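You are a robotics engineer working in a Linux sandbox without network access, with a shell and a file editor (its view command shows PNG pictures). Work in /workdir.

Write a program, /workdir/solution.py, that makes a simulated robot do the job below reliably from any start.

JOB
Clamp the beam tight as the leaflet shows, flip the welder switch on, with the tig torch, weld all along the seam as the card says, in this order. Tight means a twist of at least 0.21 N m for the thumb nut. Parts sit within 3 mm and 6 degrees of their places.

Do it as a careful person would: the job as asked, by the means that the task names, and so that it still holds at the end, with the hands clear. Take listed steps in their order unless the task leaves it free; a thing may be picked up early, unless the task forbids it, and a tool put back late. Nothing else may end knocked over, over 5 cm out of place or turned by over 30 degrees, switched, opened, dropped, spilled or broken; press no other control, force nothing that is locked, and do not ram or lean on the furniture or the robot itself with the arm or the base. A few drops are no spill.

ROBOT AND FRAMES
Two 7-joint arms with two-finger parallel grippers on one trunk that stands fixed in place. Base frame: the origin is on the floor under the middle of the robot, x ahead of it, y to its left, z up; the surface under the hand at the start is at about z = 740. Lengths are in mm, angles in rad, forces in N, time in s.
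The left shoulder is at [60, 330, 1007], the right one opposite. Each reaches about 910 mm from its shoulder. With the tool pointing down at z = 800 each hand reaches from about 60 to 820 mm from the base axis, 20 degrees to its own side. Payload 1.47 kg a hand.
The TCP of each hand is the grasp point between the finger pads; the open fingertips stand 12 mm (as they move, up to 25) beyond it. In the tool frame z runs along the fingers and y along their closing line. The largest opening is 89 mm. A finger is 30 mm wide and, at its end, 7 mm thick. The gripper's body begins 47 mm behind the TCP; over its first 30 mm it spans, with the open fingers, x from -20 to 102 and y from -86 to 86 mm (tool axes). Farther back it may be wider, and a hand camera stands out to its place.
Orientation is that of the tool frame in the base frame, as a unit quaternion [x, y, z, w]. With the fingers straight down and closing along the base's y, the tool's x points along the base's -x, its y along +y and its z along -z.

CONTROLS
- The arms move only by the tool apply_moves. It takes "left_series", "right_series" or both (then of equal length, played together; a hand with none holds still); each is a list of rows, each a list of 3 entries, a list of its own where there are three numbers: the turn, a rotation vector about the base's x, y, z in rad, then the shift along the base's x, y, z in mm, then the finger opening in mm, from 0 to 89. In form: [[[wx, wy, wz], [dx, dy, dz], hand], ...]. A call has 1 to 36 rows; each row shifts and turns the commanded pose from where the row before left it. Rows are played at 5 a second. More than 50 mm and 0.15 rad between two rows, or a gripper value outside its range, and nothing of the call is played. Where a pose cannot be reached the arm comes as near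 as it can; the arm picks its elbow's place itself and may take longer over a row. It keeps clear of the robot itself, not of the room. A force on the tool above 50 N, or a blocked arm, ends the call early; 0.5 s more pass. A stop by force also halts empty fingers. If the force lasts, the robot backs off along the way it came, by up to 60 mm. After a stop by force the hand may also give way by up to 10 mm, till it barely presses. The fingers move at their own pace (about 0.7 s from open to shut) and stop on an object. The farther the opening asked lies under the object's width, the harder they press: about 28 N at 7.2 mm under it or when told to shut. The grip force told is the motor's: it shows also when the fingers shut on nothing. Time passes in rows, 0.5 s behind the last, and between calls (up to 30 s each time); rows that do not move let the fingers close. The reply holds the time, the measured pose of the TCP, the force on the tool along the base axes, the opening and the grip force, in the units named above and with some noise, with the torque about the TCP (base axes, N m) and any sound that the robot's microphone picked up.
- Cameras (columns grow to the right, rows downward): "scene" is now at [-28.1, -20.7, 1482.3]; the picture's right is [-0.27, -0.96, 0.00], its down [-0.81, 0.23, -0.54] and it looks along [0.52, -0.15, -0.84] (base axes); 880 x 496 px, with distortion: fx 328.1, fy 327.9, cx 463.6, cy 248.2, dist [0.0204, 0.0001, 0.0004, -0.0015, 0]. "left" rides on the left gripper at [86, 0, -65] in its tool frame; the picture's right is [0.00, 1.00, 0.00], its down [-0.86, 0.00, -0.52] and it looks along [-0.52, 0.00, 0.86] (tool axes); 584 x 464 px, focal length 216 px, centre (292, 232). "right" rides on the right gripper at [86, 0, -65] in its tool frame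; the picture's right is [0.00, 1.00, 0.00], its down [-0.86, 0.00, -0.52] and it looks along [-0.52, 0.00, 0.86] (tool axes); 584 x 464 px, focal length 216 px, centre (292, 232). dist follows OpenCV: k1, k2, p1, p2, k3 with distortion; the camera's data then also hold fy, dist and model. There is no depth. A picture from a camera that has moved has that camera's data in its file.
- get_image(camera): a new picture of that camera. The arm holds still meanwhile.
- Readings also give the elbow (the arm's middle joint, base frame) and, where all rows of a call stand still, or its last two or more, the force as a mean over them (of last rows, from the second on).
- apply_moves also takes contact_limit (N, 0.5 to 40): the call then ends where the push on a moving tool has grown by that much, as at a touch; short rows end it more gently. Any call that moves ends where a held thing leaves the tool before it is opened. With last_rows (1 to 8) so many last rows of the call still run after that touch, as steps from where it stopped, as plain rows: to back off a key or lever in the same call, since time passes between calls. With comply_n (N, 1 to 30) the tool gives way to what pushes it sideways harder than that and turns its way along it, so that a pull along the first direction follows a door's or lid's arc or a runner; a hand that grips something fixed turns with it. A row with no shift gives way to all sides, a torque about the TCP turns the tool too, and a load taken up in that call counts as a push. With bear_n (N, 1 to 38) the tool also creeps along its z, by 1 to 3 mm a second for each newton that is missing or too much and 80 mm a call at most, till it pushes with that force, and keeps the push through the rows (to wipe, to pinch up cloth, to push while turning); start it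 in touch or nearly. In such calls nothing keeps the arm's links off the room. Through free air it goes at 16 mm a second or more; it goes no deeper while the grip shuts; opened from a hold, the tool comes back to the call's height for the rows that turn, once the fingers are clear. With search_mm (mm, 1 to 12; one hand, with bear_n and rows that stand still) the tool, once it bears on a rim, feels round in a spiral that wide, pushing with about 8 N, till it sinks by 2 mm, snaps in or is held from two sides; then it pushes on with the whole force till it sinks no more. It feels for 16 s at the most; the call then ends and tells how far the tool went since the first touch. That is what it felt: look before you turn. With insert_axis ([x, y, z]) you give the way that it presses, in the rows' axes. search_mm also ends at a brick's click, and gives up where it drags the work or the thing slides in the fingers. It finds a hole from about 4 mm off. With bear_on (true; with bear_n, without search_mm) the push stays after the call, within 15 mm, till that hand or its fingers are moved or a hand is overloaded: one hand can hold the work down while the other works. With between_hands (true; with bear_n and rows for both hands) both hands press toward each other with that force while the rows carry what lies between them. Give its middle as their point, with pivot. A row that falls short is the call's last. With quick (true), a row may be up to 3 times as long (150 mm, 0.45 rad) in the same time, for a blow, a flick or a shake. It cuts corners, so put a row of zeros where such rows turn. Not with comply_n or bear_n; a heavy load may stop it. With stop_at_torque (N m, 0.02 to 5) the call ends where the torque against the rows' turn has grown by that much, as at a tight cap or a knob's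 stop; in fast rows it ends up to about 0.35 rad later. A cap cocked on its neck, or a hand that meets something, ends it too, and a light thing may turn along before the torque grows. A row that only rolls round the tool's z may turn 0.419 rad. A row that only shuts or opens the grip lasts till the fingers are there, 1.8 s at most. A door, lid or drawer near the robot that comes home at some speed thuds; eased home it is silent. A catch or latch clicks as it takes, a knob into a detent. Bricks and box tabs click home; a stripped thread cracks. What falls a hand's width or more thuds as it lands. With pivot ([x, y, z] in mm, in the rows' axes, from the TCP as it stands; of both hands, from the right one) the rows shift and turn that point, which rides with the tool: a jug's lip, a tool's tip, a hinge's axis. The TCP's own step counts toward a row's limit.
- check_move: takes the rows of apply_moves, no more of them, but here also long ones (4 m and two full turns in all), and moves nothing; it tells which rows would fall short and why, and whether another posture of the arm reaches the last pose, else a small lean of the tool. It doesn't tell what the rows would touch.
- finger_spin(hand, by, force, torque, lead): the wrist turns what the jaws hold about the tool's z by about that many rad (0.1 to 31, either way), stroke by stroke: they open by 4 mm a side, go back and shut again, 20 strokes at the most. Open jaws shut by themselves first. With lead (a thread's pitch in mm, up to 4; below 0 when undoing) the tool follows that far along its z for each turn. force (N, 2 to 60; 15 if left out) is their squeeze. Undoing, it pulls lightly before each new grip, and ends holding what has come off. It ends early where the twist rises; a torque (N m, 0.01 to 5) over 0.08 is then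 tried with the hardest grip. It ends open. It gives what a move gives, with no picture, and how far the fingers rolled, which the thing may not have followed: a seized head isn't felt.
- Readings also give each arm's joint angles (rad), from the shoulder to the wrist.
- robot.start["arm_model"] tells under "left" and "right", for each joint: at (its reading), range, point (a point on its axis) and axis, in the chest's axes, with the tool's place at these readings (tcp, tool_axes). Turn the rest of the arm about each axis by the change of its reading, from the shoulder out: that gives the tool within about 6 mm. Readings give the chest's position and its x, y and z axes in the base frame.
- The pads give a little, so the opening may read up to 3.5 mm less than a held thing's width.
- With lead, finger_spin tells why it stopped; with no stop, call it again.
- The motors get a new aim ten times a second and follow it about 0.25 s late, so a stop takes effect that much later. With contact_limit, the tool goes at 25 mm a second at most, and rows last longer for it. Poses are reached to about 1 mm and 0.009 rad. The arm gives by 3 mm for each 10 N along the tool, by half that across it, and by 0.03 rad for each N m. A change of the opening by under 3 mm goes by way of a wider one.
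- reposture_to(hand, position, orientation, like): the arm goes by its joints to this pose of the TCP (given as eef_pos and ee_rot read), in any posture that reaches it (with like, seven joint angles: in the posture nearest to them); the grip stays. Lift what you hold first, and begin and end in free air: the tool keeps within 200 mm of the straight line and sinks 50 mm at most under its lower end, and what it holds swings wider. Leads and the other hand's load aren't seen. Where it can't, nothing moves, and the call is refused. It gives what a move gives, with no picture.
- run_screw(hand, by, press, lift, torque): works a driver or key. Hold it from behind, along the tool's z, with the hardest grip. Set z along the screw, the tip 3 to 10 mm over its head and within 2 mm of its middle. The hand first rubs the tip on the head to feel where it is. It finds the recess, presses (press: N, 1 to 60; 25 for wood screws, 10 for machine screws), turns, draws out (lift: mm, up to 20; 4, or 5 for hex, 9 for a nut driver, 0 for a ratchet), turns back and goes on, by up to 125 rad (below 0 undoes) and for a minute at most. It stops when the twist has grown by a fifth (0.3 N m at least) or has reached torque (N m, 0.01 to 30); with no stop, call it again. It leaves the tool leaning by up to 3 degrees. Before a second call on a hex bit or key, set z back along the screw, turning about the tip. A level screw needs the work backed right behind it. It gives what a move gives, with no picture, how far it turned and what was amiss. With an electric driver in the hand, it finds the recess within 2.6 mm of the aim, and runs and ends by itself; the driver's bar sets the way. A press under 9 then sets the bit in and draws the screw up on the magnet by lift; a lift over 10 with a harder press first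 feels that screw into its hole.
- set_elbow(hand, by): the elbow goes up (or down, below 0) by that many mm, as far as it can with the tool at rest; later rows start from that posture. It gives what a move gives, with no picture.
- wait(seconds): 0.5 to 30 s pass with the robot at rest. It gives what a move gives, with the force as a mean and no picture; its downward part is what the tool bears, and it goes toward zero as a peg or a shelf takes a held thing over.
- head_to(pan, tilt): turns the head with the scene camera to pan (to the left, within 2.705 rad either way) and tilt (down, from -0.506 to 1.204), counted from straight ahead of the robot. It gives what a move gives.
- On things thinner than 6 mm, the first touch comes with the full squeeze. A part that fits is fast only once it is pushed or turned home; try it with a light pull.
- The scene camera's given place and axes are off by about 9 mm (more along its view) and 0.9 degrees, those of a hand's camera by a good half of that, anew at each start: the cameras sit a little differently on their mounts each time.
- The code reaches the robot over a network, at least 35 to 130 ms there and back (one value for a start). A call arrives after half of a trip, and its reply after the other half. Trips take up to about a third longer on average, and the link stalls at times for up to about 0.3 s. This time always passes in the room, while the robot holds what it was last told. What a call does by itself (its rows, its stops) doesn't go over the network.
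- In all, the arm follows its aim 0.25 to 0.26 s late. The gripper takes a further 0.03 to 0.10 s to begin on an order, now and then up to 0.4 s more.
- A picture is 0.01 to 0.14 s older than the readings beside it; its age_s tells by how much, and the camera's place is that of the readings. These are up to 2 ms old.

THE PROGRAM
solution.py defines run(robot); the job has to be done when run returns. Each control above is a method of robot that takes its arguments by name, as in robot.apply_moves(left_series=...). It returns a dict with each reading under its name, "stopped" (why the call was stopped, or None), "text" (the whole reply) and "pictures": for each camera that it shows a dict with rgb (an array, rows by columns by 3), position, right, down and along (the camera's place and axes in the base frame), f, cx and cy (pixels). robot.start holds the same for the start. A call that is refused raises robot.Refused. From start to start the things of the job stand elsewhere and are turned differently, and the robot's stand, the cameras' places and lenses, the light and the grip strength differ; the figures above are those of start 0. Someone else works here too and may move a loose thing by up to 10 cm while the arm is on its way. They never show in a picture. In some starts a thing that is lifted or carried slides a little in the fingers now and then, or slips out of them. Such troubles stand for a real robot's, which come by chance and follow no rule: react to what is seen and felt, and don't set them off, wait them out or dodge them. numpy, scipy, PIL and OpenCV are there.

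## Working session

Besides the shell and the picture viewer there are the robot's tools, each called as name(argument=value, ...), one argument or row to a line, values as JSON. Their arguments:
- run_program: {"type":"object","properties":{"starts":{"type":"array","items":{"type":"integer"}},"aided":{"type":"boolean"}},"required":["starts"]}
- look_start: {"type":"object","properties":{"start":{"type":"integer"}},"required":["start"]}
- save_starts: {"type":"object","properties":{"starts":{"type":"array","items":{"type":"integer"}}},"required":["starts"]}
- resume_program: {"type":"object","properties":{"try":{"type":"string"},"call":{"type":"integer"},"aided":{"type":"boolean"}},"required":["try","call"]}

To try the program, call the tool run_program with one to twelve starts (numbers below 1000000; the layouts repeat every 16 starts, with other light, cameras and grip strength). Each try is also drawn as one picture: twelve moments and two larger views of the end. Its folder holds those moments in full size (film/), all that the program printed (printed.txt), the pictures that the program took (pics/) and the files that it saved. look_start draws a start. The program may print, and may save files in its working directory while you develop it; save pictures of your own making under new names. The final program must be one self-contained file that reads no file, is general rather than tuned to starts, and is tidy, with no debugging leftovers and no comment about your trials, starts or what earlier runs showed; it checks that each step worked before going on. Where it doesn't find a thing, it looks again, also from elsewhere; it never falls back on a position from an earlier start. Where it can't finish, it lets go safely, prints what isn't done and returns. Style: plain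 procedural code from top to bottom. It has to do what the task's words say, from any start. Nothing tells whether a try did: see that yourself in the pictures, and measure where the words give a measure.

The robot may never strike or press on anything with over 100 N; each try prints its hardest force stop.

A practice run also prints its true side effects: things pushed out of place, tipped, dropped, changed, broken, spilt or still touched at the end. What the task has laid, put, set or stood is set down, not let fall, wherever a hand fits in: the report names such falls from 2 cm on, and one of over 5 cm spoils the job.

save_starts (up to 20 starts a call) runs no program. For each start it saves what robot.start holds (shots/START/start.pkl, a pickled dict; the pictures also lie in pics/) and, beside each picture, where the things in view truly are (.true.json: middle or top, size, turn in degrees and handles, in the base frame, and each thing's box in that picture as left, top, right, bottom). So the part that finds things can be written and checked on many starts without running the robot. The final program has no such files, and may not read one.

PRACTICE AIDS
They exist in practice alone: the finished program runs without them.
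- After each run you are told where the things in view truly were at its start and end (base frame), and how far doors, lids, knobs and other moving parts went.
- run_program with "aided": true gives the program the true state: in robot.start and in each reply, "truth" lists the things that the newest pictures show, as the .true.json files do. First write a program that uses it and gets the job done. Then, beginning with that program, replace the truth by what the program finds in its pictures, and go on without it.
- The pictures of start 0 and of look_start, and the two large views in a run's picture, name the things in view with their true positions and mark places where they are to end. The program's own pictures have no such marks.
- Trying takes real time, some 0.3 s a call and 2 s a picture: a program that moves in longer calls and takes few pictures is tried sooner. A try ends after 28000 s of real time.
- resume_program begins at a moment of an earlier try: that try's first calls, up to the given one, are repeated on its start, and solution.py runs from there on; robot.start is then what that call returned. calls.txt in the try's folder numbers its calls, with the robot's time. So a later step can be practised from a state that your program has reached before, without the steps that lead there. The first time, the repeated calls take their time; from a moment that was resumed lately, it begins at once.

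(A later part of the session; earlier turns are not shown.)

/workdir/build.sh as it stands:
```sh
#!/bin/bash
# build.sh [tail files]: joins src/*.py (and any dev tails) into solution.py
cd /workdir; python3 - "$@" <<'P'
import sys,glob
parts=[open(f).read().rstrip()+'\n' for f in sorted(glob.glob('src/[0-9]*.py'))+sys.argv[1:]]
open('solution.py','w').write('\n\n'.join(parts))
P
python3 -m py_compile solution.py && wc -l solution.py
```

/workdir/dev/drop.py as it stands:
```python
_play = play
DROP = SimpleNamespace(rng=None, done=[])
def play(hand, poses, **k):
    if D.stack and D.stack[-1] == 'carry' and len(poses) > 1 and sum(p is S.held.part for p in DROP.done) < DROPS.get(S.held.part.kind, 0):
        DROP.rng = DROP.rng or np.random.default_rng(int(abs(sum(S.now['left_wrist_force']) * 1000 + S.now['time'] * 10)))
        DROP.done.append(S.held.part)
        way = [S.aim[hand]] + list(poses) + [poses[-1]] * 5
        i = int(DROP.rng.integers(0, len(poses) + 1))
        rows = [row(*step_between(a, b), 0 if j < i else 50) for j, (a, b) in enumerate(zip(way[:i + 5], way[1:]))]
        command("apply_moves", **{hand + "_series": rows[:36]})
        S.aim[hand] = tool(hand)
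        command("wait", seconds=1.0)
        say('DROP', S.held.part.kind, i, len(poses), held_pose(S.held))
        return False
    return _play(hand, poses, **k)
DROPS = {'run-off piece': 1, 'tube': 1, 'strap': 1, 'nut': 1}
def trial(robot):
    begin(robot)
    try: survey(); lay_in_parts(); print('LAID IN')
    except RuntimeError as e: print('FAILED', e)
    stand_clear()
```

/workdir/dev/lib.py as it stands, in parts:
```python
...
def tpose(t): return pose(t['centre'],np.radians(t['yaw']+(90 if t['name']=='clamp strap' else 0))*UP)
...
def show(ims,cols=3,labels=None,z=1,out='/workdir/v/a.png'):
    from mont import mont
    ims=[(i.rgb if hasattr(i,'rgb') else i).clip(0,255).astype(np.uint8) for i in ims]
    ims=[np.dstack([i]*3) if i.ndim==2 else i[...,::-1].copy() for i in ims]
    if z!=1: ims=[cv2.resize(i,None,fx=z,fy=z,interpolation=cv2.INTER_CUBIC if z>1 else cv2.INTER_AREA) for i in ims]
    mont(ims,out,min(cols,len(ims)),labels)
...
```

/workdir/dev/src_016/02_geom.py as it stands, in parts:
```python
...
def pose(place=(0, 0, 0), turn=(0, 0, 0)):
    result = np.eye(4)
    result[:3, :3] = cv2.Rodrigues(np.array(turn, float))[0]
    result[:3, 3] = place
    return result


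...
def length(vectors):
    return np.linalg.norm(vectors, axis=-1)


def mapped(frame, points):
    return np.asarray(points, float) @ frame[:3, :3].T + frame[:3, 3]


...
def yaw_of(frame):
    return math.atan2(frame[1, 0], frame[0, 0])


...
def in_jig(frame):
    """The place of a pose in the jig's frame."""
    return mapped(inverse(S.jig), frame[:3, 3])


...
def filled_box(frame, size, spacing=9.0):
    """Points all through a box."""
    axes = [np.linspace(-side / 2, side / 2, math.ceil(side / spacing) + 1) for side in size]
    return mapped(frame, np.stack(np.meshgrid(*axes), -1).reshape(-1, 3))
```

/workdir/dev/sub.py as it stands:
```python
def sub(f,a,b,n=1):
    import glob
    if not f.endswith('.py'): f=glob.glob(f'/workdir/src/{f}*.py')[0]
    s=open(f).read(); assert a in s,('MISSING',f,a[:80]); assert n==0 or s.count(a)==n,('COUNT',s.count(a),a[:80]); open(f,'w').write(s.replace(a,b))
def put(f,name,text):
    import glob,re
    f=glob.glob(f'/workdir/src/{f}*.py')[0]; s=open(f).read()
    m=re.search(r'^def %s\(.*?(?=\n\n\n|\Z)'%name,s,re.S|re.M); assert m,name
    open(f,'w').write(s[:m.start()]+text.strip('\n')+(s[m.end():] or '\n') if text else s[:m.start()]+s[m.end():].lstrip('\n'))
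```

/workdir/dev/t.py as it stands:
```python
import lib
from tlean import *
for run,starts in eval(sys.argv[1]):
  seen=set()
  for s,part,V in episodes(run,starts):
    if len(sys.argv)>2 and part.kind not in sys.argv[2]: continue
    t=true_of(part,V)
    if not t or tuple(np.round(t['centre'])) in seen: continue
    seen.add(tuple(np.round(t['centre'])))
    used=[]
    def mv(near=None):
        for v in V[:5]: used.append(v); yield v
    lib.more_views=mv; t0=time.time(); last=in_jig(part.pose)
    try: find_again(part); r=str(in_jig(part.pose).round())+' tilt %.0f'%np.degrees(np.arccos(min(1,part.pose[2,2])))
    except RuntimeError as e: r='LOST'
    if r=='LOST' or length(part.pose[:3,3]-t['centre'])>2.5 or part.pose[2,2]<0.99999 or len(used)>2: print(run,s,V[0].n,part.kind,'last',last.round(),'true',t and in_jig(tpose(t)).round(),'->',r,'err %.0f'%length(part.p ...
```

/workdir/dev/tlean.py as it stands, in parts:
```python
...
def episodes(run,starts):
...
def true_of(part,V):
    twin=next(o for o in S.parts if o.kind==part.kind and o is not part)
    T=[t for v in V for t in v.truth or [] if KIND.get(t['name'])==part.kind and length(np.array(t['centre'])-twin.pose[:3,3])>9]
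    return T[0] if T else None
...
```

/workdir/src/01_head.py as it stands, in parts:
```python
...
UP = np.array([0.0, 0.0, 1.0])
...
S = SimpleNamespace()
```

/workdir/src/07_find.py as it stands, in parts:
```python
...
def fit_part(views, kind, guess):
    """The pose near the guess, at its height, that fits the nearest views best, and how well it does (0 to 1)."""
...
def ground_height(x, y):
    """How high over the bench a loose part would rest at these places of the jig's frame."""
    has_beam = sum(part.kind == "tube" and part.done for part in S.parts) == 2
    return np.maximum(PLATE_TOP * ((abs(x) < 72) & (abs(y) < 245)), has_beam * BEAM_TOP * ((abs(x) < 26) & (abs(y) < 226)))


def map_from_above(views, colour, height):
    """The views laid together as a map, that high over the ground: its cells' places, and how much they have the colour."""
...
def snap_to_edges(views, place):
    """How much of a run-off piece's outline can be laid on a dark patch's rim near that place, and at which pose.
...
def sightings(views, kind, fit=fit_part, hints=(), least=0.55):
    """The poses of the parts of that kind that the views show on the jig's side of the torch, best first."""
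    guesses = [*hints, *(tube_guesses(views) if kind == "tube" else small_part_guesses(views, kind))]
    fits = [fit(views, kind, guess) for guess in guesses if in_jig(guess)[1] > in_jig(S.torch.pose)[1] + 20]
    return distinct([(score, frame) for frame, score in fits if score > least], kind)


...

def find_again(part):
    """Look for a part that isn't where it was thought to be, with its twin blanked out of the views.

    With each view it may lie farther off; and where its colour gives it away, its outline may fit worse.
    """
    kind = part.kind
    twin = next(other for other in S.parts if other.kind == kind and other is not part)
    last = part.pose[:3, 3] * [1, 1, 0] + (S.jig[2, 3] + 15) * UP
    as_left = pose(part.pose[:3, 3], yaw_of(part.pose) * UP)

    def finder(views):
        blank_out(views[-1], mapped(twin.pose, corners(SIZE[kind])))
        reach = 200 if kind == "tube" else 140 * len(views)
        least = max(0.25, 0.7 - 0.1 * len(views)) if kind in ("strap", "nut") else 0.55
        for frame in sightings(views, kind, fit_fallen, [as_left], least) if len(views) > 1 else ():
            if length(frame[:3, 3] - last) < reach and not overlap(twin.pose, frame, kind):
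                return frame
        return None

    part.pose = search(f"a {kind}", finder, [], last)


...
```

View /workdir/v/a.png

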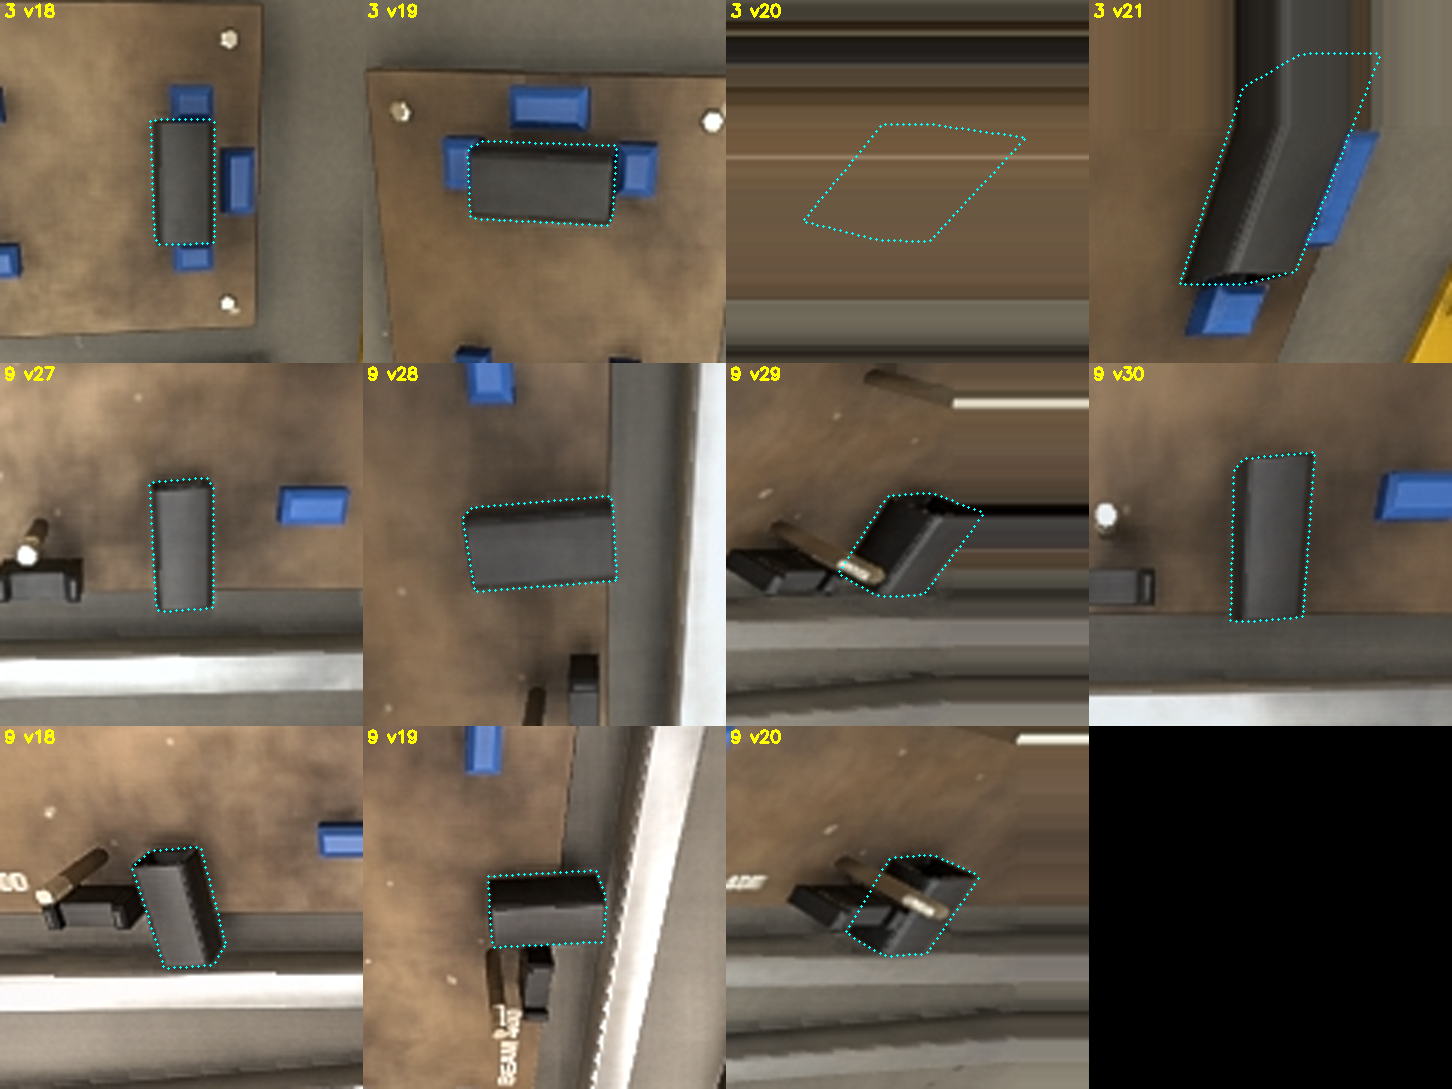

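```bash
cd /workdir/dev && cat ../src/05*.py && cat > t5.py <<'E'
import lib
from tlean import *
for run,s0,n0 in eval(sys.argv[1]):
  for s,part,V in episodes(run,[s0]):
    if V[0].n!=n0: continue
    t=true_of(part,V); T=tpose(t); kind=part.kind; views=V[:2]
    places, shades = map_from_above(views, 'dark', 12.5)
    spots = cv2.GaussianBlur(shades, (0, 0), 3.5) - cv2.GaussianBlur(shades, (0, 0), 9)
    peaks = (spots == cv2.dilate(spots, np.ones((11, 11)))) & (spots > 0.0)
    o=np.argsort(-spots[peaks]); print('EP',s,n0,'true fit %.2f'%fit_part(views,kind,T)[1], 'snap at truth %.2f'%snap_to_edges(views,T[:3,3])[0])
    for r,(p,v) in enumerate(zip(places[peaks][o],spots[peaks][o])):
        if length(p-T[:3,3])<45:
            su,f=snap_to_edges(views,p); print('  rank',r,(p-T[:3,3]).round(),'%.3f'%v,'support %.2f'%su,(f-T)[:3,3].round())
    break
E
python3 t5.py '[(22,3,18),(22,9,27),(22,0,23),(22,9,18),(21,0,18),(21,5,21)]'
```

```text
# ---------------------------------------------------------------- pictures

def make_view(camera, picture):
    """A picture as a pinhole view, with a mask of the pixels that the gripper leaves free."""
    rgb = np.asarray(picture["rgb"])
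    focal, centre = float(picture["f"]), np.array([picture["cx"], picture["cy"]], float) - 0.5
    if "dist" in picture:
        ideal = np.array([[focal, 0, centre[0]], [0, focal, centre[1]], [0, 0, 1]])
        real = ideal + np.diag([0, picture["fy"] - focal, 0])
        rgb = cv2.undistort(rgb, real, np.array(picture["dist"], float), None, ideal)
    given = np.eye(4)
    given[:3] = np.array([picture[key] for key in ("right", "down", "along", "position")], float).T
    if camera in HANDS:
        given[:3, 3] += tool_reading(camera)[:3, 3] - (given @ inverse(CAMERA_ON_TOOL))[:3, 3]
    view = SimpleNamespace(camera=camera, rgb=rgb.astype(np.float32), focal=focal, centre=centre, given=given,
                           free=np.ones(rgb.shape[:2], np.uint8))
    if camera in HANDS:
        view.tool, view.opening = given @ inverse(CAMERA_ON_TOOL), width(camera)
        mask_gripper(view)
    return view


def mask_gripper(view):
    view.free[:430], view.free[430:] = 1, 0
    for (low, high), side in itertools.product(list(zip(*hand_boxes(view.opening)))[:3], (-1, 1)):
        box = (corners(high - low) + (low + high) / 2) * [1, side, 1]
        box[box[:, 2] < -46, 2] = -75
        blank_out(view, mapped(view.tool, box))


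def blank_out(view, points):
    cv2.fillConvexPoly(view.free, cv2.convexHull(project(view, points).astype(np.int32)), 0)


def eye_of(view):
    return view.given @ S.mount[view.camera]


def project(view, points):
    eye = eye_of(view)
    local = (np.asarray(points, float) - eye[:3, 3]) @ eye[:3, :3]
    return local[..., :2] / np.maximum(local[..., 2:], 1) * view.focal + view.centre


def on_level(view, pixels, height):
    """Where the rays through the pixels meet the level that high over the bench."""
    eye = eye_of(view)
    rays = np.c_[(np.reshape(pixels, (-1, 2)) - view.centre) / view.focal, np.ones(len(pixels))] @ eye[:3, :3].T
    return eye[:3, 3] + rays * (S.jig[2, 3] + height - eye[2, 3]) / np.minimum(rays[:, 2:], -1e-3)


def sampled(image, pixels):
    """The image's values at the pixels, and zero outside it."""
    where = [pixels[..., 1], pixels[..., 0]]
    if image.ndim == 2:
        return map_coordinates(image, where, order=1)
    return np.stack([map_coordinates(image[..., channel], where, order=1) for channel in range(3)], -1)


def look(hand):
    """Let the hand settle and take a picture with its camera."""
    command("wait", seconds=0.5)
    view = make_view(hand, S.robot.get_image(camera=hand)["pictures"][hand])
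    S.aim[hand] = stepped(S.aim[hand], *step_between(tool(hand), view.tool))
    S.bias[hand] = step_between(tool_reading(hand), view.tool)[1]
    return view


def look_at(hand, target, distance, heading):
    """A list with one view of the target from the empty hand; empty where the arm can't get one."""
    goal = viewpoint(hand, target, distance, heading)
    return [look(hand)] if goal is not None and travel(hand, goal, WIDE_OPEN) else []


def tint(rgb, colour):
    """Above zero where the pixels have that colour."""
    red, green, blue = np.moveaxis(rgb, -1, 0)
    total = red + green + blue + 20
    if colour == "blue":
        return (blue - red) / total - 0.13
    if colour == "green":
        return (green - np.maximum(red, blue)) / total - 0.07
    if colour == "red":
        return (red - 2 * green + blue).clip(None, red - green) / total - 0.13
    if colour == "pink":
        return (red - 2 * green + blue).clip(None, red - green) / total - 0.06
    return (np.minimum(red, green) - blue) / total - 0.2


def mask_of(view, colour):
    return (tint(view.rgb, colour) > 0) & view.free


def blobs(mask, least):
    """The middles of the mask's patches with at least that many pixels."""
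    _, _, stats, middles = cv2.connectedComponentsWithStats(mask.astype(np.uint8))
    return middles[1:][stats[1:, cv2.CC_STAT_AREA] >= least]


def outline(view, shape, frame):
    """Points along the outline that a convex shape has in the view, with its outward normals there."""
    pixels = project(view, mapped(frame, shape))
    hull = cv2.convexHull(pixels.astype(np.float32), returnPoints=False)[:, 0]
    following = np.roll(hull, -1)
    sides = pixels[following] - pixels[hull]
    ends = np.cumsum(length(sides))
    along = np.arange(0.7, ends[-1], max(2.0, ends[-1] / 200))
    side = np.searchsorted(ends, along)
    share = ((ends[side] - along) / length(sides)[side])[:, None]
    normals = sides[side][:, ::-1] * [1, -1] / length(sides)[side, None]
    return shape[hull[side]] * share + shape[following[side]] * (1 - share), normals


def edges_near(view, points, normals, frame, colour, span):
    """Where the colour ends, within a span of pixels across each outline point.

    Returns the points that have such an edge, their normals, the edges' pixels, and how many were in view.
    """
    across = np.arange(-span - 1.5, span + 1.51, 0.25)
    middles = project(view, mapped(frame, points))
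    pixels = middles[:, None] + across[:, None] * normals[:, None]
    seen = sampled(view.free, pixels).all(1)
    profile = sampled(view.rgb, pixels)
    slope = gaussian_filter1d(profile, 2, axis=1, order=1, mode="nearest")
    if colour in ("dark", "bright"):
        rise = 150 * slope.mean(-1) / (profile.mean(-1) + 40)
        strength, ending = (rise if colour == "dark" else -rise).clip(0), True
    else:
        inside = tint(profile, colour) > 0
        strength = length(slope * [0.55, 0.77, 0.33])
        ending = maximum_filter1d(np.roll(inside, 1, 1) & ~inside & (across > across[0]), 11, axis=1)
    usable = strength * ending * (np.abs(across) <= span)
    weights = strength ** 3 * (np.abs(across - across[usable.argmax(1), None]) <= 1.5) + 1e-12
    offsets = weights @ across / weights.sum(1)
    found = seen & (usable.max(1) > 1.3)
    return points[found], normals[found], (middles + offsets[:, None] * normals)[found], seen.sum()


def edge_errors(view, edges, frame):
    """How far, in pixels, the edges lie outside the outline."""
    points, normals, pixels, _ = edges
    return ((pixels - project(view, mapped(frame, points))) * normals).sum(1)
EP 3 18 true fit 0.79 snap at truth 0.40
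  rank 28 [-10.  -8.   0.] 0.188 support 0.40 [-0.  2.  0.]
EP 9 27 true fit 0.94 snap at truth 0.43
  rank 29 [-39. -15. -12.] 0.162 support 0.30 [-39.   6. -12.]
  rank 33 [ 12. -12.   0.] 0.146 support 0.33 [-0. -1.  0.]
EP 0 23 true fit 0.91 snap at truth 0.55
  rank 4 [  1. -11.   0.] 0.285 support 0.47 [ 6. -8.  0.]
EP 9 18 true fit 0.71 snap at truth 0.57
  rank 5 [-17. -10. -12.] 0.344 support 0.46 [ -3.   4. -12.]
  rank 25 [ 7. 35.  0.] 0.234 support 0.60 [12. 13.  0.]
EP 0 18 true fit 0.65 snap at truth 0.52
  rank 2 [  7. -22.   0.] 0.370 support 0.52 [ -3. -12.   0.]
EP 5 21 true fit 0.74 snap at truth 0.43
  rank 3 [ 13. -21.   0.] 0.371 support 0.50 [-14. -16.   0.]
  rank 37 [-20.   6.   0.] 0.175 support 0.48 [-0.  1.  0.]
```

```bash
cd /workdir/dev && cat > t6.py <<'E'
import lib
from tlean import *
ims=[]
for run,s0,n0 in eval(sys.argv[1]):
  for s,part,V in episodes(run,[s0]):
    if V[0].n!=n0: continue
    t=true_of(part,V); T=tpose(t); kind=part.kind; views=V[:2]
    places, shades = map_from_above(views, 'dark', 12.5)
    spots = cv2.GaussianBlur(shades, (0, 0), 3.5) - cv2.GaussianBlur(shades, (0, 0), 9)
    peaks = (spots == cv2.dilate(spots, np.ones((11, 11)))) & (spots > 0.04)
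    im=np.dstack([128-150*shades]*3).clip(0,255).astype(np.uint8).copy()
    for r,c in np.argwhere(peaks)[np.argsort(-spots[peaks])[:24]]: cv2.circle(im,(int(c),int(r)),2,(255,0,0),-1)
    x,y,_=in_jig(T)/3+200; cv2.circle(im,(int(x),int(y)),14,(0,255,0),1)
    ims.append(im[:,100:300])
    break
show(ims,4,z=2)
E
python3 t6.py '[(22,3,18),(22,9,27),(22,9,18),(21,5,21)]'
```

```text
(no output)
```

View /workdir/v/a.png

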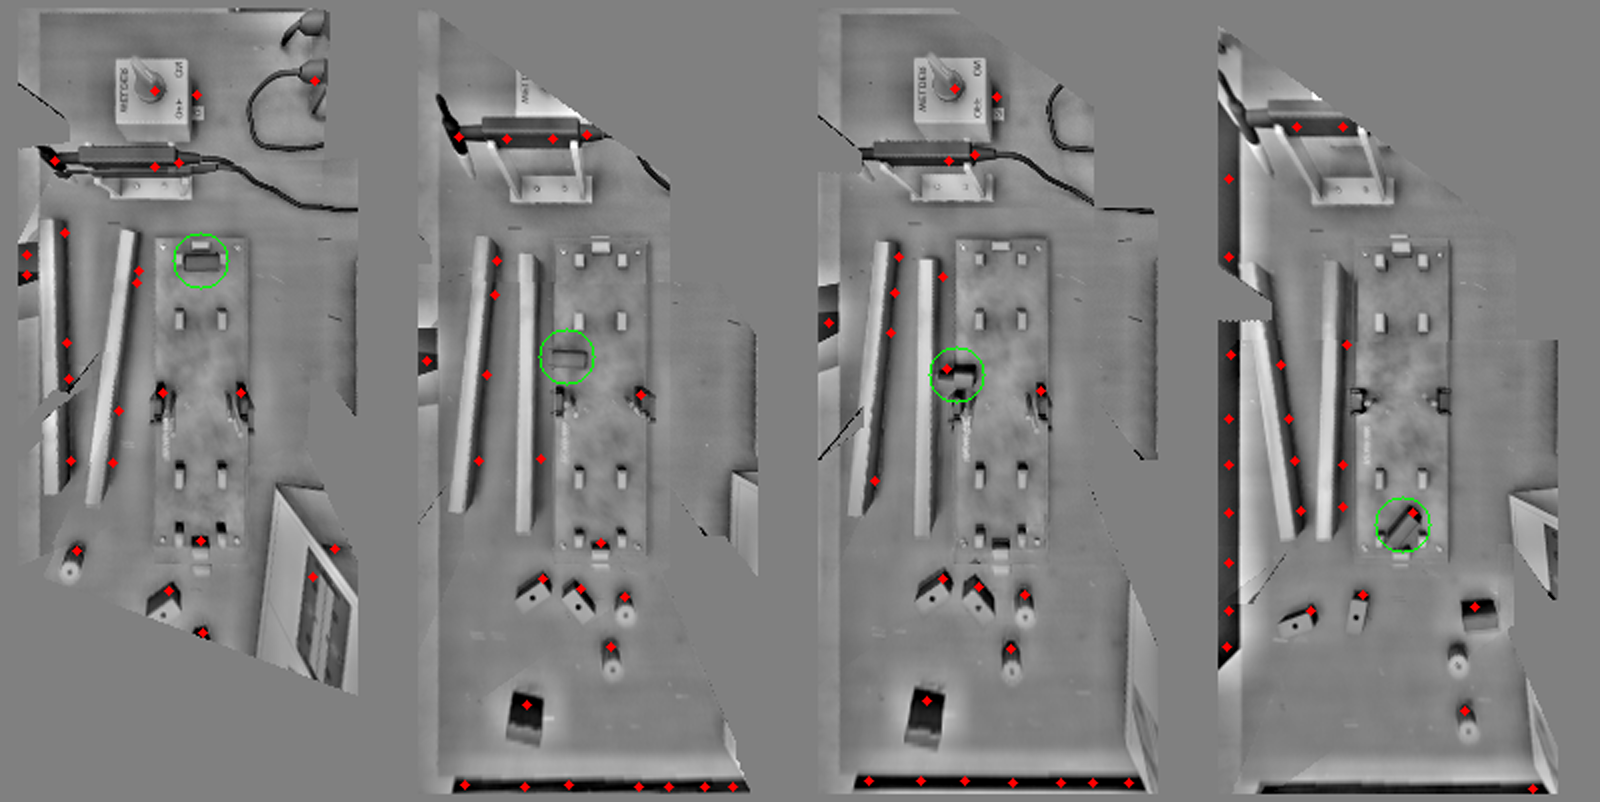

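```bash
cd /workdir/dev && python3 - <<'E'
from sub import *
sub('07','''def find_again(part):''','''def guesses_near(views, part):
    """Poses at the part's last place, and round it for a run-off piece, whose top may be as light as the jig."""
    as_left = pose(part.pose[:3, 3], yaw_of(part.pose) * UP)
    if part.kind != "run-off piece":
        return [as_left]
    x, y, _ = filled_box(pose(in_jig(part.pose)), (100, 100, 0), 50).T
    snaps = [snap_to_edges(views, place) for place in mapped(S.jig, np.c_[x, y, ground_height(x, y) + 12.5])]
    return [as_left] + [frame for support, frame in snaps if support > 0.25]


def find_again(part):''')
sub('07','''    as_left = pose(part.pose[:3, 3], yaw_of(part.pose) * UP)

    def finder''','''
    def finder''')
sub('07','''        for frame in sightings(views, kind, fit_fallen, [as_left], least) if len(views) > 1 else ():
''','''        for frame in sightings(views, kind, fit_fallen, guesses_near(views, part), least) if len(views) > 1 else ():
''')
E
(python3 t.py '[(22,[0,1,2,3,4,5,6,7,9,10,11,13])]' 'run-off piece' > /tmp/a.txt 2>&1 &  python3 t.py '[(21,[0,1,2,3,4,5,6,7,9,10,11,13])]' 'run-off piece' > /tmp/b.txt 2>&1; wait); cat /tmp/a.txt /tmp/b.txt; ls ../runs | tail -30 | tr '\n' ' '
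```

```text
22 7 18 run-off piece last [  -1. -214.   48.] true [  -9. -113.   32.] -> [  -9. -113.   31.] tilt 17 err 1 2 2.5s
22 9 18 run-off piece last [ -20. -159.   50.] true [-64. -38.  24.] -> [-64. -37.  24.] tilt 0 err 1 3 4.8s
21 0 18 run-off piece last [-69. -52.  64.] true [-136.   43.   12.] -> LOST err 127 2 2.4s
21 5 21 run-off piece last [ 3. 49. 50.] true [  5. 189.  24.] -> LOST err 142 2 2.4s
21 7 22 run-off piece last [  -7. -214.   31.] true [  19. -213.   34.] -> [  19. -214.   34.] tilt 28 err 0 2 2.4s
21 9 18 run-off piece last [ -40. -104.   49.] true [-83.  57.  18.] -> [-88.  62.  12.] tilt 0 err 9 2 2.1s
21 9 24 run-off piece last [-83.  58.  21.] true [-82.  57.  20.] -> [-84.  57.  21.] tilt 43 err 2 2 2.2s
21 9 26 run-off piece last [-84.  57.  22.] true [-85.  71.  12.] -> [-87.  70.  15.] tilt 21 err 4 2 2.1s
21 9 34 run-off piece last [-86.  70.  16.] true [-85.  45.  12.] -> [-86.  44.  17.] tilt 16 err 5 2 2.3s
21 9 42 run-off piece last [-87.  45.  12.] true [-85.  76.  12.] -> [-86.  75.  17.] tilt 15 err 5 2 2.2s
21 13 18 run-off piece last [-65.  14.  89.] true [-96. 141.  26.] -> [-96. 141.  25.] tilt 37 err 1 2 2.2s
016_start110 016_start111 017_start6 018_start10 019_start10 020_start10 021_start0 021_start1 021_start10 021_start11 021_start13 021_start2 021_start3 021_start4 021_start5 021_start6 021_start7 021_start9 022_start0 022_start1 022_start10 022_start11 022_start13 022_start2 022_start3 022_start4 022_start5 022_start6 022_start7 022_start9 
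```

```bash
cd /workdir && ./build.sh dev/log.py dev/drop.py
```

```text
1737 solution.py
```

run_program(
  starts=[0,1,2,3,4,5,6,7,9,10,11,13],
  aided=true,
)

```text
start 0: the program ran to its end; ended at 239 s after 137 calls; force stops 0; side effects: none; picture: runs/023_start0/film.png
truly, at the start (base frame, mm): long box tube middle [343.0, -246.0, 752.0], turned -88.0 degrees; run-off piece middle [309.0, 51.0, 752.0], turned -35.0 degrees; clamp strap middle [584.0, 103.0, 747.0], turned -168.0 degrees; long box tube middle [416.0, -294.0, 752.0], turned 89.0 degrees; run-off piece middle [616.0, 285.0, 752.0], turned -124.0 degrees; clamp strap middle [355.0, 271.0, 747.0], turned 71.0 degrees; thumb nut middle [346.0, 121.0, 748.0], turned 21.0 degrees; thumb nut middle [496.0, 119.0, 748.0], turned 22.0 degrees; welder switch middle [450.0, -660.0, 791.0], turned to 0.0 degrees (shut 0.0, open 90.0); tig torch middle [424.0, -545.0, 804.0], turned 0.0 degrees; beam jig middle [515.0, -220.0, 772.0], turned -90.0 degrees
truly, at the end (base frame, mm): long box tube middle [343.0, -246.0, 752.0], turned -88.0 degrees; run-off piece middle [414.0, -195.0, 777.0], turned -17.0 degrees; clamp strap middle [584.0, 103.0, 747.0], turned -168.0 degrees; long box tube middle [416.0, -294.0, 752.0], turned 89.0 degrees; run-off piece middle [616.0, 285.0, 752.0], turned -124.0 degrees; clamp strap middle [355.0, 271.0, 747.0], turned 71.0 degrees; thumb nut middle [346.0, 121.0, 748.0], turned 21.0 degrees; thumb nut middle [496.0, 119.0, 748.0], turned 22.0 degrees; welder switch middle [450.0, -660.0, 791.0], turned to 0.0 degrees (shut 0.0, open 90.0); tig torch middle [424.0, -545.0, 804.0], turned 0.0 degrees; beam jig middle [515.0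, -220.0, 772.0], turned -90.0 degrees; brass bush middle [420.0, 680.0, 747.0], turned -90.0 degrees
truly, parts that move: welder switch turns from 0 (shut) to 90 (open) degrees: 0 at the start, 0 to 0 on the way, 0 at the end
FAILED a run-off piece can't be found
END robot time 238.7 calls 137 views 30 real 352 wall 21:45:06

start 1: the program ran to its end; ended at 771 s after 464 calls; force stops 0; side effects: none; picture: runs/023_start1/film.png
truly, at the start (base frame, mm): long box tube middle [273.0, 175.0, 752.0], turned -91.0 degrees; run-off piece middle [352.0, 465.0, 752.0], turned -64.0 degrees; clamp strap middle [344.0, 576.0, 747.0], turned -122.0 degrees; long box tube middle [331.0, 206.0, 752.0], turned -87.0 degrees; run-off piece middle [307.0, 691.0, 752.0], turned 109.0 degrees; clamp strap middle [582.0, 717.0, 747.0], turned -119.0 degrees; thumb nut middle [457.0, 540.0, 748.0], turned -122.0 degrees; thumb nut middle [617.0, 469.0, 748.0], turned 167.0 degrees; welder switch middle [400.0, -210.0, 791.0], turned to 0.0 degrees (shut 0.0, open 90.0); tig torch middle [374.0, -95.0, 804.0], turned 0.0 degrees; beam jig middle [465.0, 230.0, 772.0], turned -90.0 degrees; tig lead middle [625.0, -126.0, 755.0]
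truly, at the end (base frame, mm): long box tube middle [453.0, 230.0, 764.0], turned -90.0 degrees; run-off piece middle [465.0, 16.0, 764.0], turned 0.0 degrees; clamp strap middle [507.0, 230.0, 784.0], turned -90.0 degrees; long box tube middle [478.0, 231.0, 764.0], turned -90.0 degrees; run-off piece middle [465.0, 444.0, 764.0], turned 180.0 degrees; clamp strap middle [424.0, 230.0, 784.0], turned -90.0 degrees; thumb nut middle [423.0, 230.0, 807.0], turned 135.0 degrees; thumb nut middle [507.0, 230.0, 807.0], turned -137.0 degrees; welder switch middle [400.0, -210.0, 791.0], turned to 0.0 degrees (shut 0.0, open 90.0); tig torch middle [374.0, -95.0, 804.0], turned 0.0 degrees; beam jig middle [465.0, 230.0, 772.0], turned -90.0 degrees
truly, parts that move: welder switch turns from 0 (shut) to 90 (open) degrees: 0 at the start, 0 to 0 on the way, 0 at the end
LAID IN
END robot time 770.6 calls 464 views 67 real 1033 wall 21:57:08

start 2: the program ran to its end; ended at 1082 s after 629 calls; force stops 0; side effects: none; picture: runs/023_start2/film.png
truly, at the start (base frame, mm): long box tube middle [318.0, -35.0, 752.0], turned -89.0 degrees; run-off piece middle [469.0, 365.0, 752.0], turned -96.0 degrees; clamp strap middle [346.0, 251.0, 747.0], turned 42.0 degrees; long box tube middle [389.0, -62.0, 752.0], turned -86.0 degrees; run-off piece middle [562.0, 270.0, 752.0], turned 153.0 degrees; clamp strap middle [475.0, 232.0, 747.0], turned 132.0 degrees; thumb nut middle [709.0, -73.0, 748.0], turned -123.0 degrees; thumb nut middle [626.0, 237.0, 748.0], turned -151.0 degrees; welder switch middle [450.0, -510.0, 791.0], turned to 0.0 degrees (shut 0.0, open 90.0); tig torch middle [424.0, -395.0, 804.0], turned 0.0 degrees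; beam jig middle [515.0, -70.0, 772.0], turned -90.0 degrees; tig lead middle [674.0, -426.0, 755.0]
truly, at the end (base frame, mm): long box tube middle [503.0, -70.0, 764.0], turned -90.0 degrees; run-off piece middle [516.0, 144.0, 764.0], turned 180.0 degrees; clamp strap middle [473.0, -71.0, 784.0], turned -91.0 degrees; long box tube middle [528.0, -69.0, 764.0], turned -90.0 degrees; run-off piece middle [516.0, -284.0, 764.0], turned 0.0 degrees; clamp strap middle [558.0, -71.0, 784.0], turned -90.0 degrees; thumb nut middle [473.0, -70.0, 807.0], turned -108.0 degrees; thumb nut middle [557.0, -70.0, 807.0], turned -165.0 degrees; welder switch middle [450.0, -510.0, 791.0], turned to 0.0 degrees (shut 0.0, open 90.0); tig torch middle [424.0, -395.0, 804.0], turned 0.0 degrees; beam jig middle [515.0, -70.0, 772.0], turned -90.0 degrees; lock cap middle [355.0, 790.0, 748.0], turned -90.0 degrees; brass bush middle [420.0, 830.0, 747.0], turned -90.0 degrees
truly, parts that move: welder switch turns from 0 (shut) to 90 (open) degrees: 0 at the start, 0 to 0 on the way, 0 at the end
FAILED a nut won't go into its place
END robot time 1081.6 calls 629 views 95 real 1442 wall 22:03:16

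start 3: the program ran to its end; ended at 649 s after 427 calls; force stops 0; side effects: none; picture: runs/023_start3/film.png
truly, at the start (base frame, mm): long box tube middle [445.0, 58.0, 752.0], turned 89.0 degrees; run-off piece middle [672.0, 522.0, 752.0], turned 73.0 degrees; clamp strap middle [609.0, 449.0, 747.0], turned -126.0 degrees; long box tube middle [533.0, 73.0, 752.0], turned -83.0 degrees; run-off piece middle [539.0, 313.0, 752.0], turned 162.0 degrees; clamp strap middle [476.0, 566.0, 747.0], turned -144.0 degrees; thumb nut middle [470.0, 379.0, 748.0], turned 7.0 degrees; thumb nut middle [564.0, 535.0, 748.0], turned 113.0 degrees; welder switch middle [600.0, -310.0, 791.0], turned to 0.0 degrees (shut 0.0, open 90.0); tig torch middle [574.0, -195.0, 804.0], turned 0.0 degrees; beam jig middle [665.0, 130.0, 772.0], turned -90.0 degrees
truly, at the end (base frame, mm): long box tube middle [652.0, 130.0, 764.0], turned 90.0 degrees; run-off piece middle [666.0, 344.0, 764.0], turned 0.0 degrees; clamp strap middle [708.0, 130.0, 784.0], turned -90.0 degrees; long box tube middle [678.0, 131.0, 764.0], turned -90.0 degrees; run-off piece middle [664.0, -84.0, 764.0], turned -180.0 degrees; clamp strap middle [623.0, 130.0, 784.0], turned -90.0 degrees; thumb nut middle [707.0, 130.0, 807.0], turned -75.0 degrees; thumb nut middle [623.0, 130.0, 807.0], turned 110.0 degrees; welder switch middle [600.0, -310.0, 791.0], turned to 0.0 degrees (shut 0.0, open 90.0); tig torch middle [574.0, -195.0, 804.0], turned 0.0 degrees; beam jig middle [665.0, 130.0, 772.0], turned -90.0 degrees
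truly, parts that move: welder switch turns from 0 (shut) to 90 (open) degrees: 0 at the start, 0 to 0 on the way, 0 at the end
LAID IN
END robot time 649.2 calls 427 views 60 real 811 wall 21:53:24

start 4: the program ran to its end; ended at 794 s after 520 calls; force stops 0; side effects: none; picture: runs/023_start4/film.png
truly, at the start (base frame, mm): long box tube middle [256.0, 81.0, 752.0], turned -99.0 degrees; run-off piece middle [555.0, 526.0, 752.0], turned -40.0 degrees; clamp strap middle [632.0, 214.0, 747.0], turned -180.0 degrees; long box tube middle [344.0, 156.0, 752.0], turned -88.0 degrees; run-off piece middle [291.0, 455.0, 752.0], turned -88.0 degrees; clamp strap middle [334.0, 621.0, 747.0], turned -11.0 degrees; thumb nut middle [363.0, 542.0, 748.0], turned 24.0 degrees; thumb nut middle [407.0, 452.0, 748.0], turned -134.0 degrees; welder switch middle [400.0, -310.0, 791.0], turned to 0.0 degrees (shut 0.0, open 90.0); tig torch middle [374.0, -195.0, 804.0], turned 0.0 degrees; beam jig middle [465.0, 130.0, 772.0], turned -90.0 degrees
truly, at the end (base frame, mm): long box tube middle [452.0, 130.0, 764.0], turned -90.0 degrees; run-off piece middle [465.0, -83.0, 764.0], turned 0.0 degrees; clamp strap middle [507.0, 130.0, 784.0], turned -90.0 degrees; long box tube middle [478.0, 131.0, 764.0], turned -90.0 degrees; run-off piece middle [465.0, 344.0, 764.0], turned 180.0 degrees; clamp strap middle [423.0, 130.0, 784.0], turned -90.0 degrees; thumb nut middle [507.0, 130.0, 807.0], turned -140.0 degrees; welder switch middle [400.0, -310.0, 791.0], turned to 0.0 degrees (shut 0.0, open 90.0); tig torch middle [374.0, -195.0, 804.0], turned 0.0 degrees; beam jig middle [465.0, 130.0, 772.0], turned -90.0 degrees
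truly, parts that move: welder switch turns from 0 (shut) to 90 (open) degrees: 0 at the start, 0 to 0 on the way, 0 at the end
FAILED a nut can't be found
END robot time 793.9 calls 520 views 79 real 1066 wall 21:57:38

start 5: the program ran to its end; ended at 706 s after 440 calls; force stops 0; side effects: none; picture: runs/023_start5/film.png
truly, at the start (base frame, mm): long box tube middle [274.0, 31.0, 752.0], turned -98.0 degrees; run-off piece middle [582.0, 352.0, 752.0], turned 175.0 degrees; clamp strap middle [398.0, 354.0, 747.0], turned 11.0 degrees; long box tube middle [360.0, 30.0, 752.0], turned 92.0 degrees; run-off piece middle [486.0, 343.0, 752.0], turned 155.0 degrees; clamp strap middle [307.0, 367.0, 747.0], turned -109.0 degrees; thumb nut middle [564.0, 517.0, 748.0], turned 64.0 degrees; thumb nut middle [550.0, 421.0, 748.0], turned 40.0 degrees; welder switch middle [400.0, -410.0, 791.0], turned to 0.0 degrees (shut 0.0, open 90.0); tig torch middle [374.0, -295.0, 804.0], turned 0.0 degrees; beam jig middle [465.0, 30.0, 772.0], turned -90.0 degrees
truly, at the end (base frame, mm): long box tube middle [478.0, 31.0, 764.0], turned -90.0 degrees; run-off piece middle [465.0, 244.0, 764.0], turned -180.0 degrees; clamp strap middle [508.0, 31.0, 784.0], turned 90.0 degrees; long box tube middle [452.0, 30.0, 764.0], turned 90.0 degrees; run-off piece middle [465.0, -183.0, 764.0], turned -179.0 degrees; clamp strap middle [424.0, 31.0, 784.0], turned -90.0 degrees; thumb nut middle [423.0, 30.0, 807.0], turned 51.0 degrees; thumb nut middle [507.0, 30.0, 807.0], turned 158.0 degrees; welder switch middle [400.0, -410.0, 791.0], turned to 0.0 degrees (shut 0.0, open 90.0); tig torch middle [374.0, -295.0, 804.0], turned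 0.0 degrees; beam jig middle [465.0, 30.0, 772.0], turned -90.0 degrees
truly, parts that move: welder switch turns from 0 (shut) to 90 (open) degrees: 0 at the start, 0 to 0 on the way, 0 at the end
LAID IN
END robot time 706.4 calls 440 views 63 real 934 wall 21:54:20

start 6: the program ran to its end; ended at 701 s after 420 calls; force stops 0; side effects: none; picture: runs/023_start6/film.png
truly, at the start (base frame, mm): long box tube middle [271.0, -44.0, 752.0], turned -96.0 degrees; run-off piece middle [541.0, 369.0, 752.0], turned -83.0 degrees; clamp strap middle [368.0, 301.0, 747.0], turned 137.0 degrees; long box tube middle [344.0, -2.0, 752.0], turned -93.0 degrees; run-off piece middle [345.0, 442.0, 752.0], turned 108.0 degrees; clamp strap middle [538.0, 294.0, 747.0], turned -39.0 degrees; thumb nut middle [344.0, 365.0, 748.0], turned -80.0 degrees; thumb nut middle [443.0, 377.0, 748.0], turned 73.0 degrees; welder switch middle [400.0, -460.0, 791.0], turned to 0.0 degrees (shut 0.0, open 90.0); tig torch middle [374.0, -345.0, 804.0], turned 0.0 degrees; beam jig middle [465.0, -20.0, 772.0], turned -90.0 degrees
truly, at the end (base frame, mm): long box tube middle [453.0, -19.0, 764.0], turned -90.0 degrees; run-off piece middle [466.0, -233.0, 764.0], turned -180.0 degrees; clamp strap middle [424.0, -19.0, 784.0], turned 91.0 degrees; long box tube middle [478.0, -19.0, 764.0], turned -90.0 degrees; run-off piece middle [464.0, 194.0, 764.0], turned -180.0 degrees; clamp strap middle [507.0, -20.0, 784.0], turned 90.0 degrees; thumb nut middle [423.0, -20.0, 807.0], turned 102.0 degrees; thumb nut middle [507.0, -20.0, 807.0], turned -100.0 degrees; welder switch middle [400.0, -460.0, 791.0], turned to 0.0 degrees (shut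 0.0, open 90.0); tig torch middle [374.0, -345.0, 804.0], turned 0.0 degrees; beam jig middle [465.0, -20.0, 772.0], turned -90.0 degrees; end plate middle [450.0, 845.0, 766.0], turned 0.0 degrees
truly, parts that move: welder switch turns from 0 (shut) to 90 (open) degrees: 0 at the start, 0 to 0 on the way, 0 at the end
LAID IN
END robot time 700.9 calls 420 views 59 real 960 wall 21:54:46

start 7: the program ran to its end; ended at 963 s after 572 calls; force stops 0; side effects: none; picture: runs/023_start7/film.png
truly, at the start (base frame, mm): long box tube middle [333.0, -249.0, 752.0], turned -94.0 degrees; run-off piece middle [433.0, 260.0, 752.0], turned 88.0 degrees; clamp strap middle [389.0, 172.0, 747.0], turned 159.0 degrees; long box tube middle [398.0, -212.0, 752.0], turned -87.0 degrees; run-off piece middle [452.0, 146.0, 752.0], turned 120.0 degrees; clamp strap middle [683.0, 23.0, 747.0], turned -113.0 degrees; thumb nut middle [551.0, 239.0, 748.0], turned -147.0 degrees; thumb nut middle [619.0, 58.0, 748.0], turned -95.0 degrees; welder switch middle [450.0, -660.0, 791.0], turned to 0.0 degrees (shut 0.0, open 90.0); tig torch middle [424.0, -545.0, 804.0], turned 0.0 degrees; beam jig middle [515.0, -220.0, 772.0], turned -90.0 degrees; tig lead middle [675.0, -576.0, 755.0]
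truly, at the end (base frame, mm): long box tube middle [503.0, -220.0, 764.0], turned -90.0 degrees; run-off piece middle [516.0, -6.0, 764.0], turned 0.0 degrees; clamp strap middle [473.0, -220.0, 784.0], turned 90.0 degrees; long box tube middle [528.0, -221.0, 764.0], turned -90.0 degrees; run-off piece middle [515.0, -433.0, 764.0], turned -180.0 degrees; clamp strap middle [557.0, -220.0, 784.0], turned -90.0 degrees; thumb nut middle [473.0, -220.0, 807.0], turned -118.0 degrees; thumb nut middle [557.0, -220.0, 807.0], turned 135.0 degrees; welder switch middle [450.0, -660.0, 791.0], turned to 0.0 degrees (shut 0.0, open 90.0); tig torch middle [424.0, -545.0, 804.0], turned 0.0 degrees; beam jig middle [515.0, -220.0, 772.0], turned -90.0 degrees; lock cap middle [355.0, 640.0, 748.0], turned -90.0 degrees; brass bush middle [420.0, 680.0, 747.0], turned -90.0 degrees; end plate middle [500.0, 705.0, 766.0], turned 0.0 degrees
truly, parts that move: welder switch turns from 0 (shut) to 90 (open) degrees: 0 at the start, 0 to 0 on the way, 0 at the end
LAID IN
END robot time 962.9 calls 572 views 84 real 1264 wall 22:00:17

start 9: the program ran to its end; ended at 648 s after 410 calls; force stops 0; side effects: none; picture: runs/023_start9/film.png
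truly, at the start (base frame, mm): long box tube middle [375.0, -10.0, 752.0], turned -84.0 degrees; run-off piece middle [410.0, 260.0, 752.0], turned -163.0 degrees; clamp strap middle [531.0, 338.0, 747.0], turned 141.0 degrees; long box tube middle [455.0, 17.0, 752.0], turned -89.0 degrees; run-off piece middle [452.0, 505.0, 752.0], turned -167.0 degrees; clamp strap middle [463.0, 324.0, 747.0], turned -125.0 degrees; thumb nut middle [601.0, 345.0, 748.0], turned -1.0 degrees; thumb nut middle [581.0, 425.0, 748.0], turned -123.0 degrees; welder switch middle [500.0, -410.0, 791.0], turned to 0.0 degrees (shut 0.0, open 90.0); tig torch middle [474.0, -295.0, 804.0], turned 0.0 degrees; beam jig middle [565.0, 30.0, 772.0], turned -90.0 degrees
truly, at the end (base frame, mm): long box tube middle [553.0, 31.0, 764.0], turned -90.0 degrees; run-off piece middle [566.0, -183.0, 764.0], turned -180.0 degrees; clamp strap middle [607.0, 30.0, 784.0], turned 90.0 degrees; long box tube middle [578.0, 31.0, 764.0], turned -90.0 degrees; run-off piece middle [565.0, 244.0, 764.0], turned 180.0 degrees; clamp strap middle [523.0, 31.0, 784.0], turned -90.0 degrees; thumb nut middle [607.0, 30.0, 807.0], turned 139.0 degrees; thumb nut middle [523.0, 30.0, 807.0], turned 109.0 degrees; welder switch middle [500.0, -410.0, 791.0], turned to 0.0 degrees (shut 0.0, open 90.0); tig torch middle [474.0, -295.0, 804.0], turned 0.0 degrees; beam jig middle [565.0, 30.0, 772.0], turned -90.0 degrees
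truly, parts that move: welder switch turns from 0 (shut) to 90 (open) degrees: 0 at the start, 0 to 0 on the way, 0 at the end
LAID IN
END robot time 647.7 calls 410 views 57 real 849 wall 21:52:55

start 10: the program ran to its end; ended at 639 s after 414 calls; force stops 0; side effects: none; picture: runs/023_start10/film.png
truly, at the start (base frame, mm): long box tube middle [274.0, -21.0, 752.0], turned -84.0 degrees; run-off piece middle [447.0, 452.0, 752.0], turned -168.0 degrees; clamp strap middle [574.0, 266.0, 747.0], turned 159.0 degrees; long box tube middle [352.0, 56.0, 752.0], turned -87.0 degrees; run-off piece middle [259.0, 400.0, 752.0], turned -140.0 degrees; clamp strap middle [414.0, 360.0, 747.0], turned 134.0 degrees; thumb nut middle [543.0, 454.0, 748.0], turned 54.0 degrees; thumb nut middle [647.0, 102.0, 748.0], turned -61.0 degrees; welder switch middle [400.0, -410.0, 791.0], turned to 0.0 degrees (shut 0.0, open 90.0); tig torch middle [374.0, -295.0, 804.0], turned 0.0 degrees; beam jig middle [465.0, 30.0, 772.0], turned -90.0 degrees
truly, at the end (base frame, mm): long box tube middle [453.0, 31.0, 764.0], turned -90.0 degrees; run-off piece middle [465.0, -184.0, 764.0], turned 180.0 degrees; clamp strap middle [508.0, 30.0, 784.0], turned 90.0 degrees; long box tube middle [478.0, 31.0, 764.0], turned -90.0 degrees; run-off piece middle [465.0, 244.0, 764.0], turned 180.0 degrees; clamp strap middle [424.0, 30.0, 784.0], turned 90.0 degrees; thumb nut middle [543.0, 454.0, 748.0], turned 54.0 degrees; thumb nut middle [934.0, 197.0, 753.0], turned 93.0 degrees; welder switch middle [400.0, -410.0, 791.0], turned to 0.0 degrees (shut 0.0, open 90.0); tig torch middle [374.0, -295.0, 804.0], turned 0.0 degrees; beam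 jig middle [465.0, 30.0, 772.0], turned -90.0 degrees; lock cap middle [305.0, 890.0, 748.0], turned -90.0 degrees
truly, parts that move: welder switch turns from 0 (shut) to 90 (open) degrees: 0 at the start, 0 to 0 on the way, 0 at the end
FAILED a nut can't be found
END robot time 639.0 calls 414 views 64 real 798 wall 21:52:33

start 11: the program ran to its end; ended at 721 s after 468 calls; force stops 0; side effects: none; picture: runs/023_start11/film.png
truly, at the start (base frame, mm): long box tube middle [702.0, 121.0, 752.0], turned 90.0 degrees; run-off piece middle [375.0, 178.0, 752.0], turned 78.0 degrees; clamp strap middle [366.0, 405.0, 747.0], turned 90.0 degrees; long box tube middle [437.0, 144.0, 752.0], turned -93.0 degrees; run-off piece middle [396.0, 514.0, 752.0], turned 120.0 degrees; clamp strap middle [473.0, 479.0, 747.0], turned 76.0 degrees; thumb nut middle [467.0, 575.0, 748.0], turned -46.0 degrees; thumb nut middle [590.0, 436.0, 748.0], turned 118.0 degrees; welder switch middle [500.0, -310.0, 791.0], turned to 0.0 degrees (shut 0.0, open 90.0); tig torch middle [474.0, -195.0, 804.0], turned 0.0 degrees; beam jig middle [565.0, 130.0, 772.0], turned -90.0 degrees
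truly, at the end (base frame, mm): long box tube middle [578.0, 131.0, 764.0], turned 90.0 degrees; run-off piece middle [565.0, -83.0, 764.0], turned 1.0 degrees; clamp strap middle [523.0, 130.0, 784.0], turned -90.0 degrees; long box tube middle [553.0, 131.0, 764.0], turned -90.0 degrees; run-off piece middle [565.0, 344.0, 764.0], turned -180.0 degrees; clamp strap middle [608.0, 131.0, 784.0], turned 90.0 degrees; thumb nut middle [523.0, 130.0, 807.0], turned -121.0 degrees; thumb nut middle [607.0, 130.0, 807.0], turned 133.0 degrees; welder switch middle [500.0, -310.0, 791.0], turned to 0.0 degrees (shut 0.0, open 90.0); tig torch middle [474.0, -195.0, 804.0], turned 0.0 degrees; beam jig middle [565.0, 130.0, 772.0], turned -90.0 degrees
truly, parts that move: welder switch turns from 0 (shut) to 90 (open) degrees: 0 at the start, 0 to 0 on the way, 0 at the end
LAID IN
END robot time 720.5 calls 468 views 64 real 945 wall 21:55:40

start 13: the program ran to its end; ended at 736 s after 448 calls; force stops 0; side effects: none; picture: runs/023_start13/film.png
truly, at the start (base frame, mm): long box tube middle [317.0, -187.0, 752.0], turned -89.0 degrees; run-off piece middle [368.0, 173.0, 752.0], turned 177.0 degrees; clamp strap middle [380.0, 372.0, 747.0], turned 68.0 degrees; long box tube middle [390.0, -164.0, 752.0], turned -90.0 degrees; run-off piece middle [589.0, 253.0, 752.0], turned -67.0 degrees; clamp strap middle [648.0, -22.0, 747.0], turned 12.0 degrees; thumb nut middle [601.0, 324.0, 748.0], turned 131.0 degrees; thumb nut middle [486.0, 372.0, 748.0], turned -53.0 degrees; welder switch middle [450.0, -560.0, 791.0], turned to 0.0 degrees (shut 0.0, open 90.0); tig torch middle [424.0, -445.0, 804.0], turned 0.0 degrees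; beam jig middle [515.0, -120.0, 772.0], turned -90.0 degrees; tig lead middle [675.0, -476.0, 755.0]
truly, at the end (base frame, mm): long box tube middle [503.0, -119.0, 764.0], turned -90.0 degrees; run-off piece middle [515.0, -333.0, 764.0], turned -180.0 degrees; clamp strap middle [474.0, -120.0, 784.0], turned 90.0 degrees; long box tube middle [528.0, -119.0, 764.0], turned -90.0 degrees; run-off piece middle [516.0, 94.0, 764.0], turned 0.0 degrees; clamp strap middle [557.0, -120.0, 784.0], turned 90.0 degrees; thumb nut middle [557.0, -120.0, 807.0], turned 136.0 degrees; thumb nut middle [473.0, -120.0, 807.0], turned -50.0 degrees; welder switch middle [450.0, -560.0, 791.0], turned to 0.0 degrees (shut 0.0, open 90.0); tig torch middle [424.0, -445.0, 804.0], turned 0.0 degrees; beam jig middle [515.0, -120.0, 772.0], turned -90.0 degrees; lock cap middle [355.0, 740.0, 748.0], turned -90.0 degrees; brass bush middle [420.0, 780.0, 747.0], turned -90.0 degrees
truly, parts that move: welder switch turns from 0 (shut) to 90 (open) degrees: 0 at the start, 0 to 0 on the way, 0 at the end
LAID IN
END robot time 736.4 calls 448 views 62 real 997 wall 21:55:23
```

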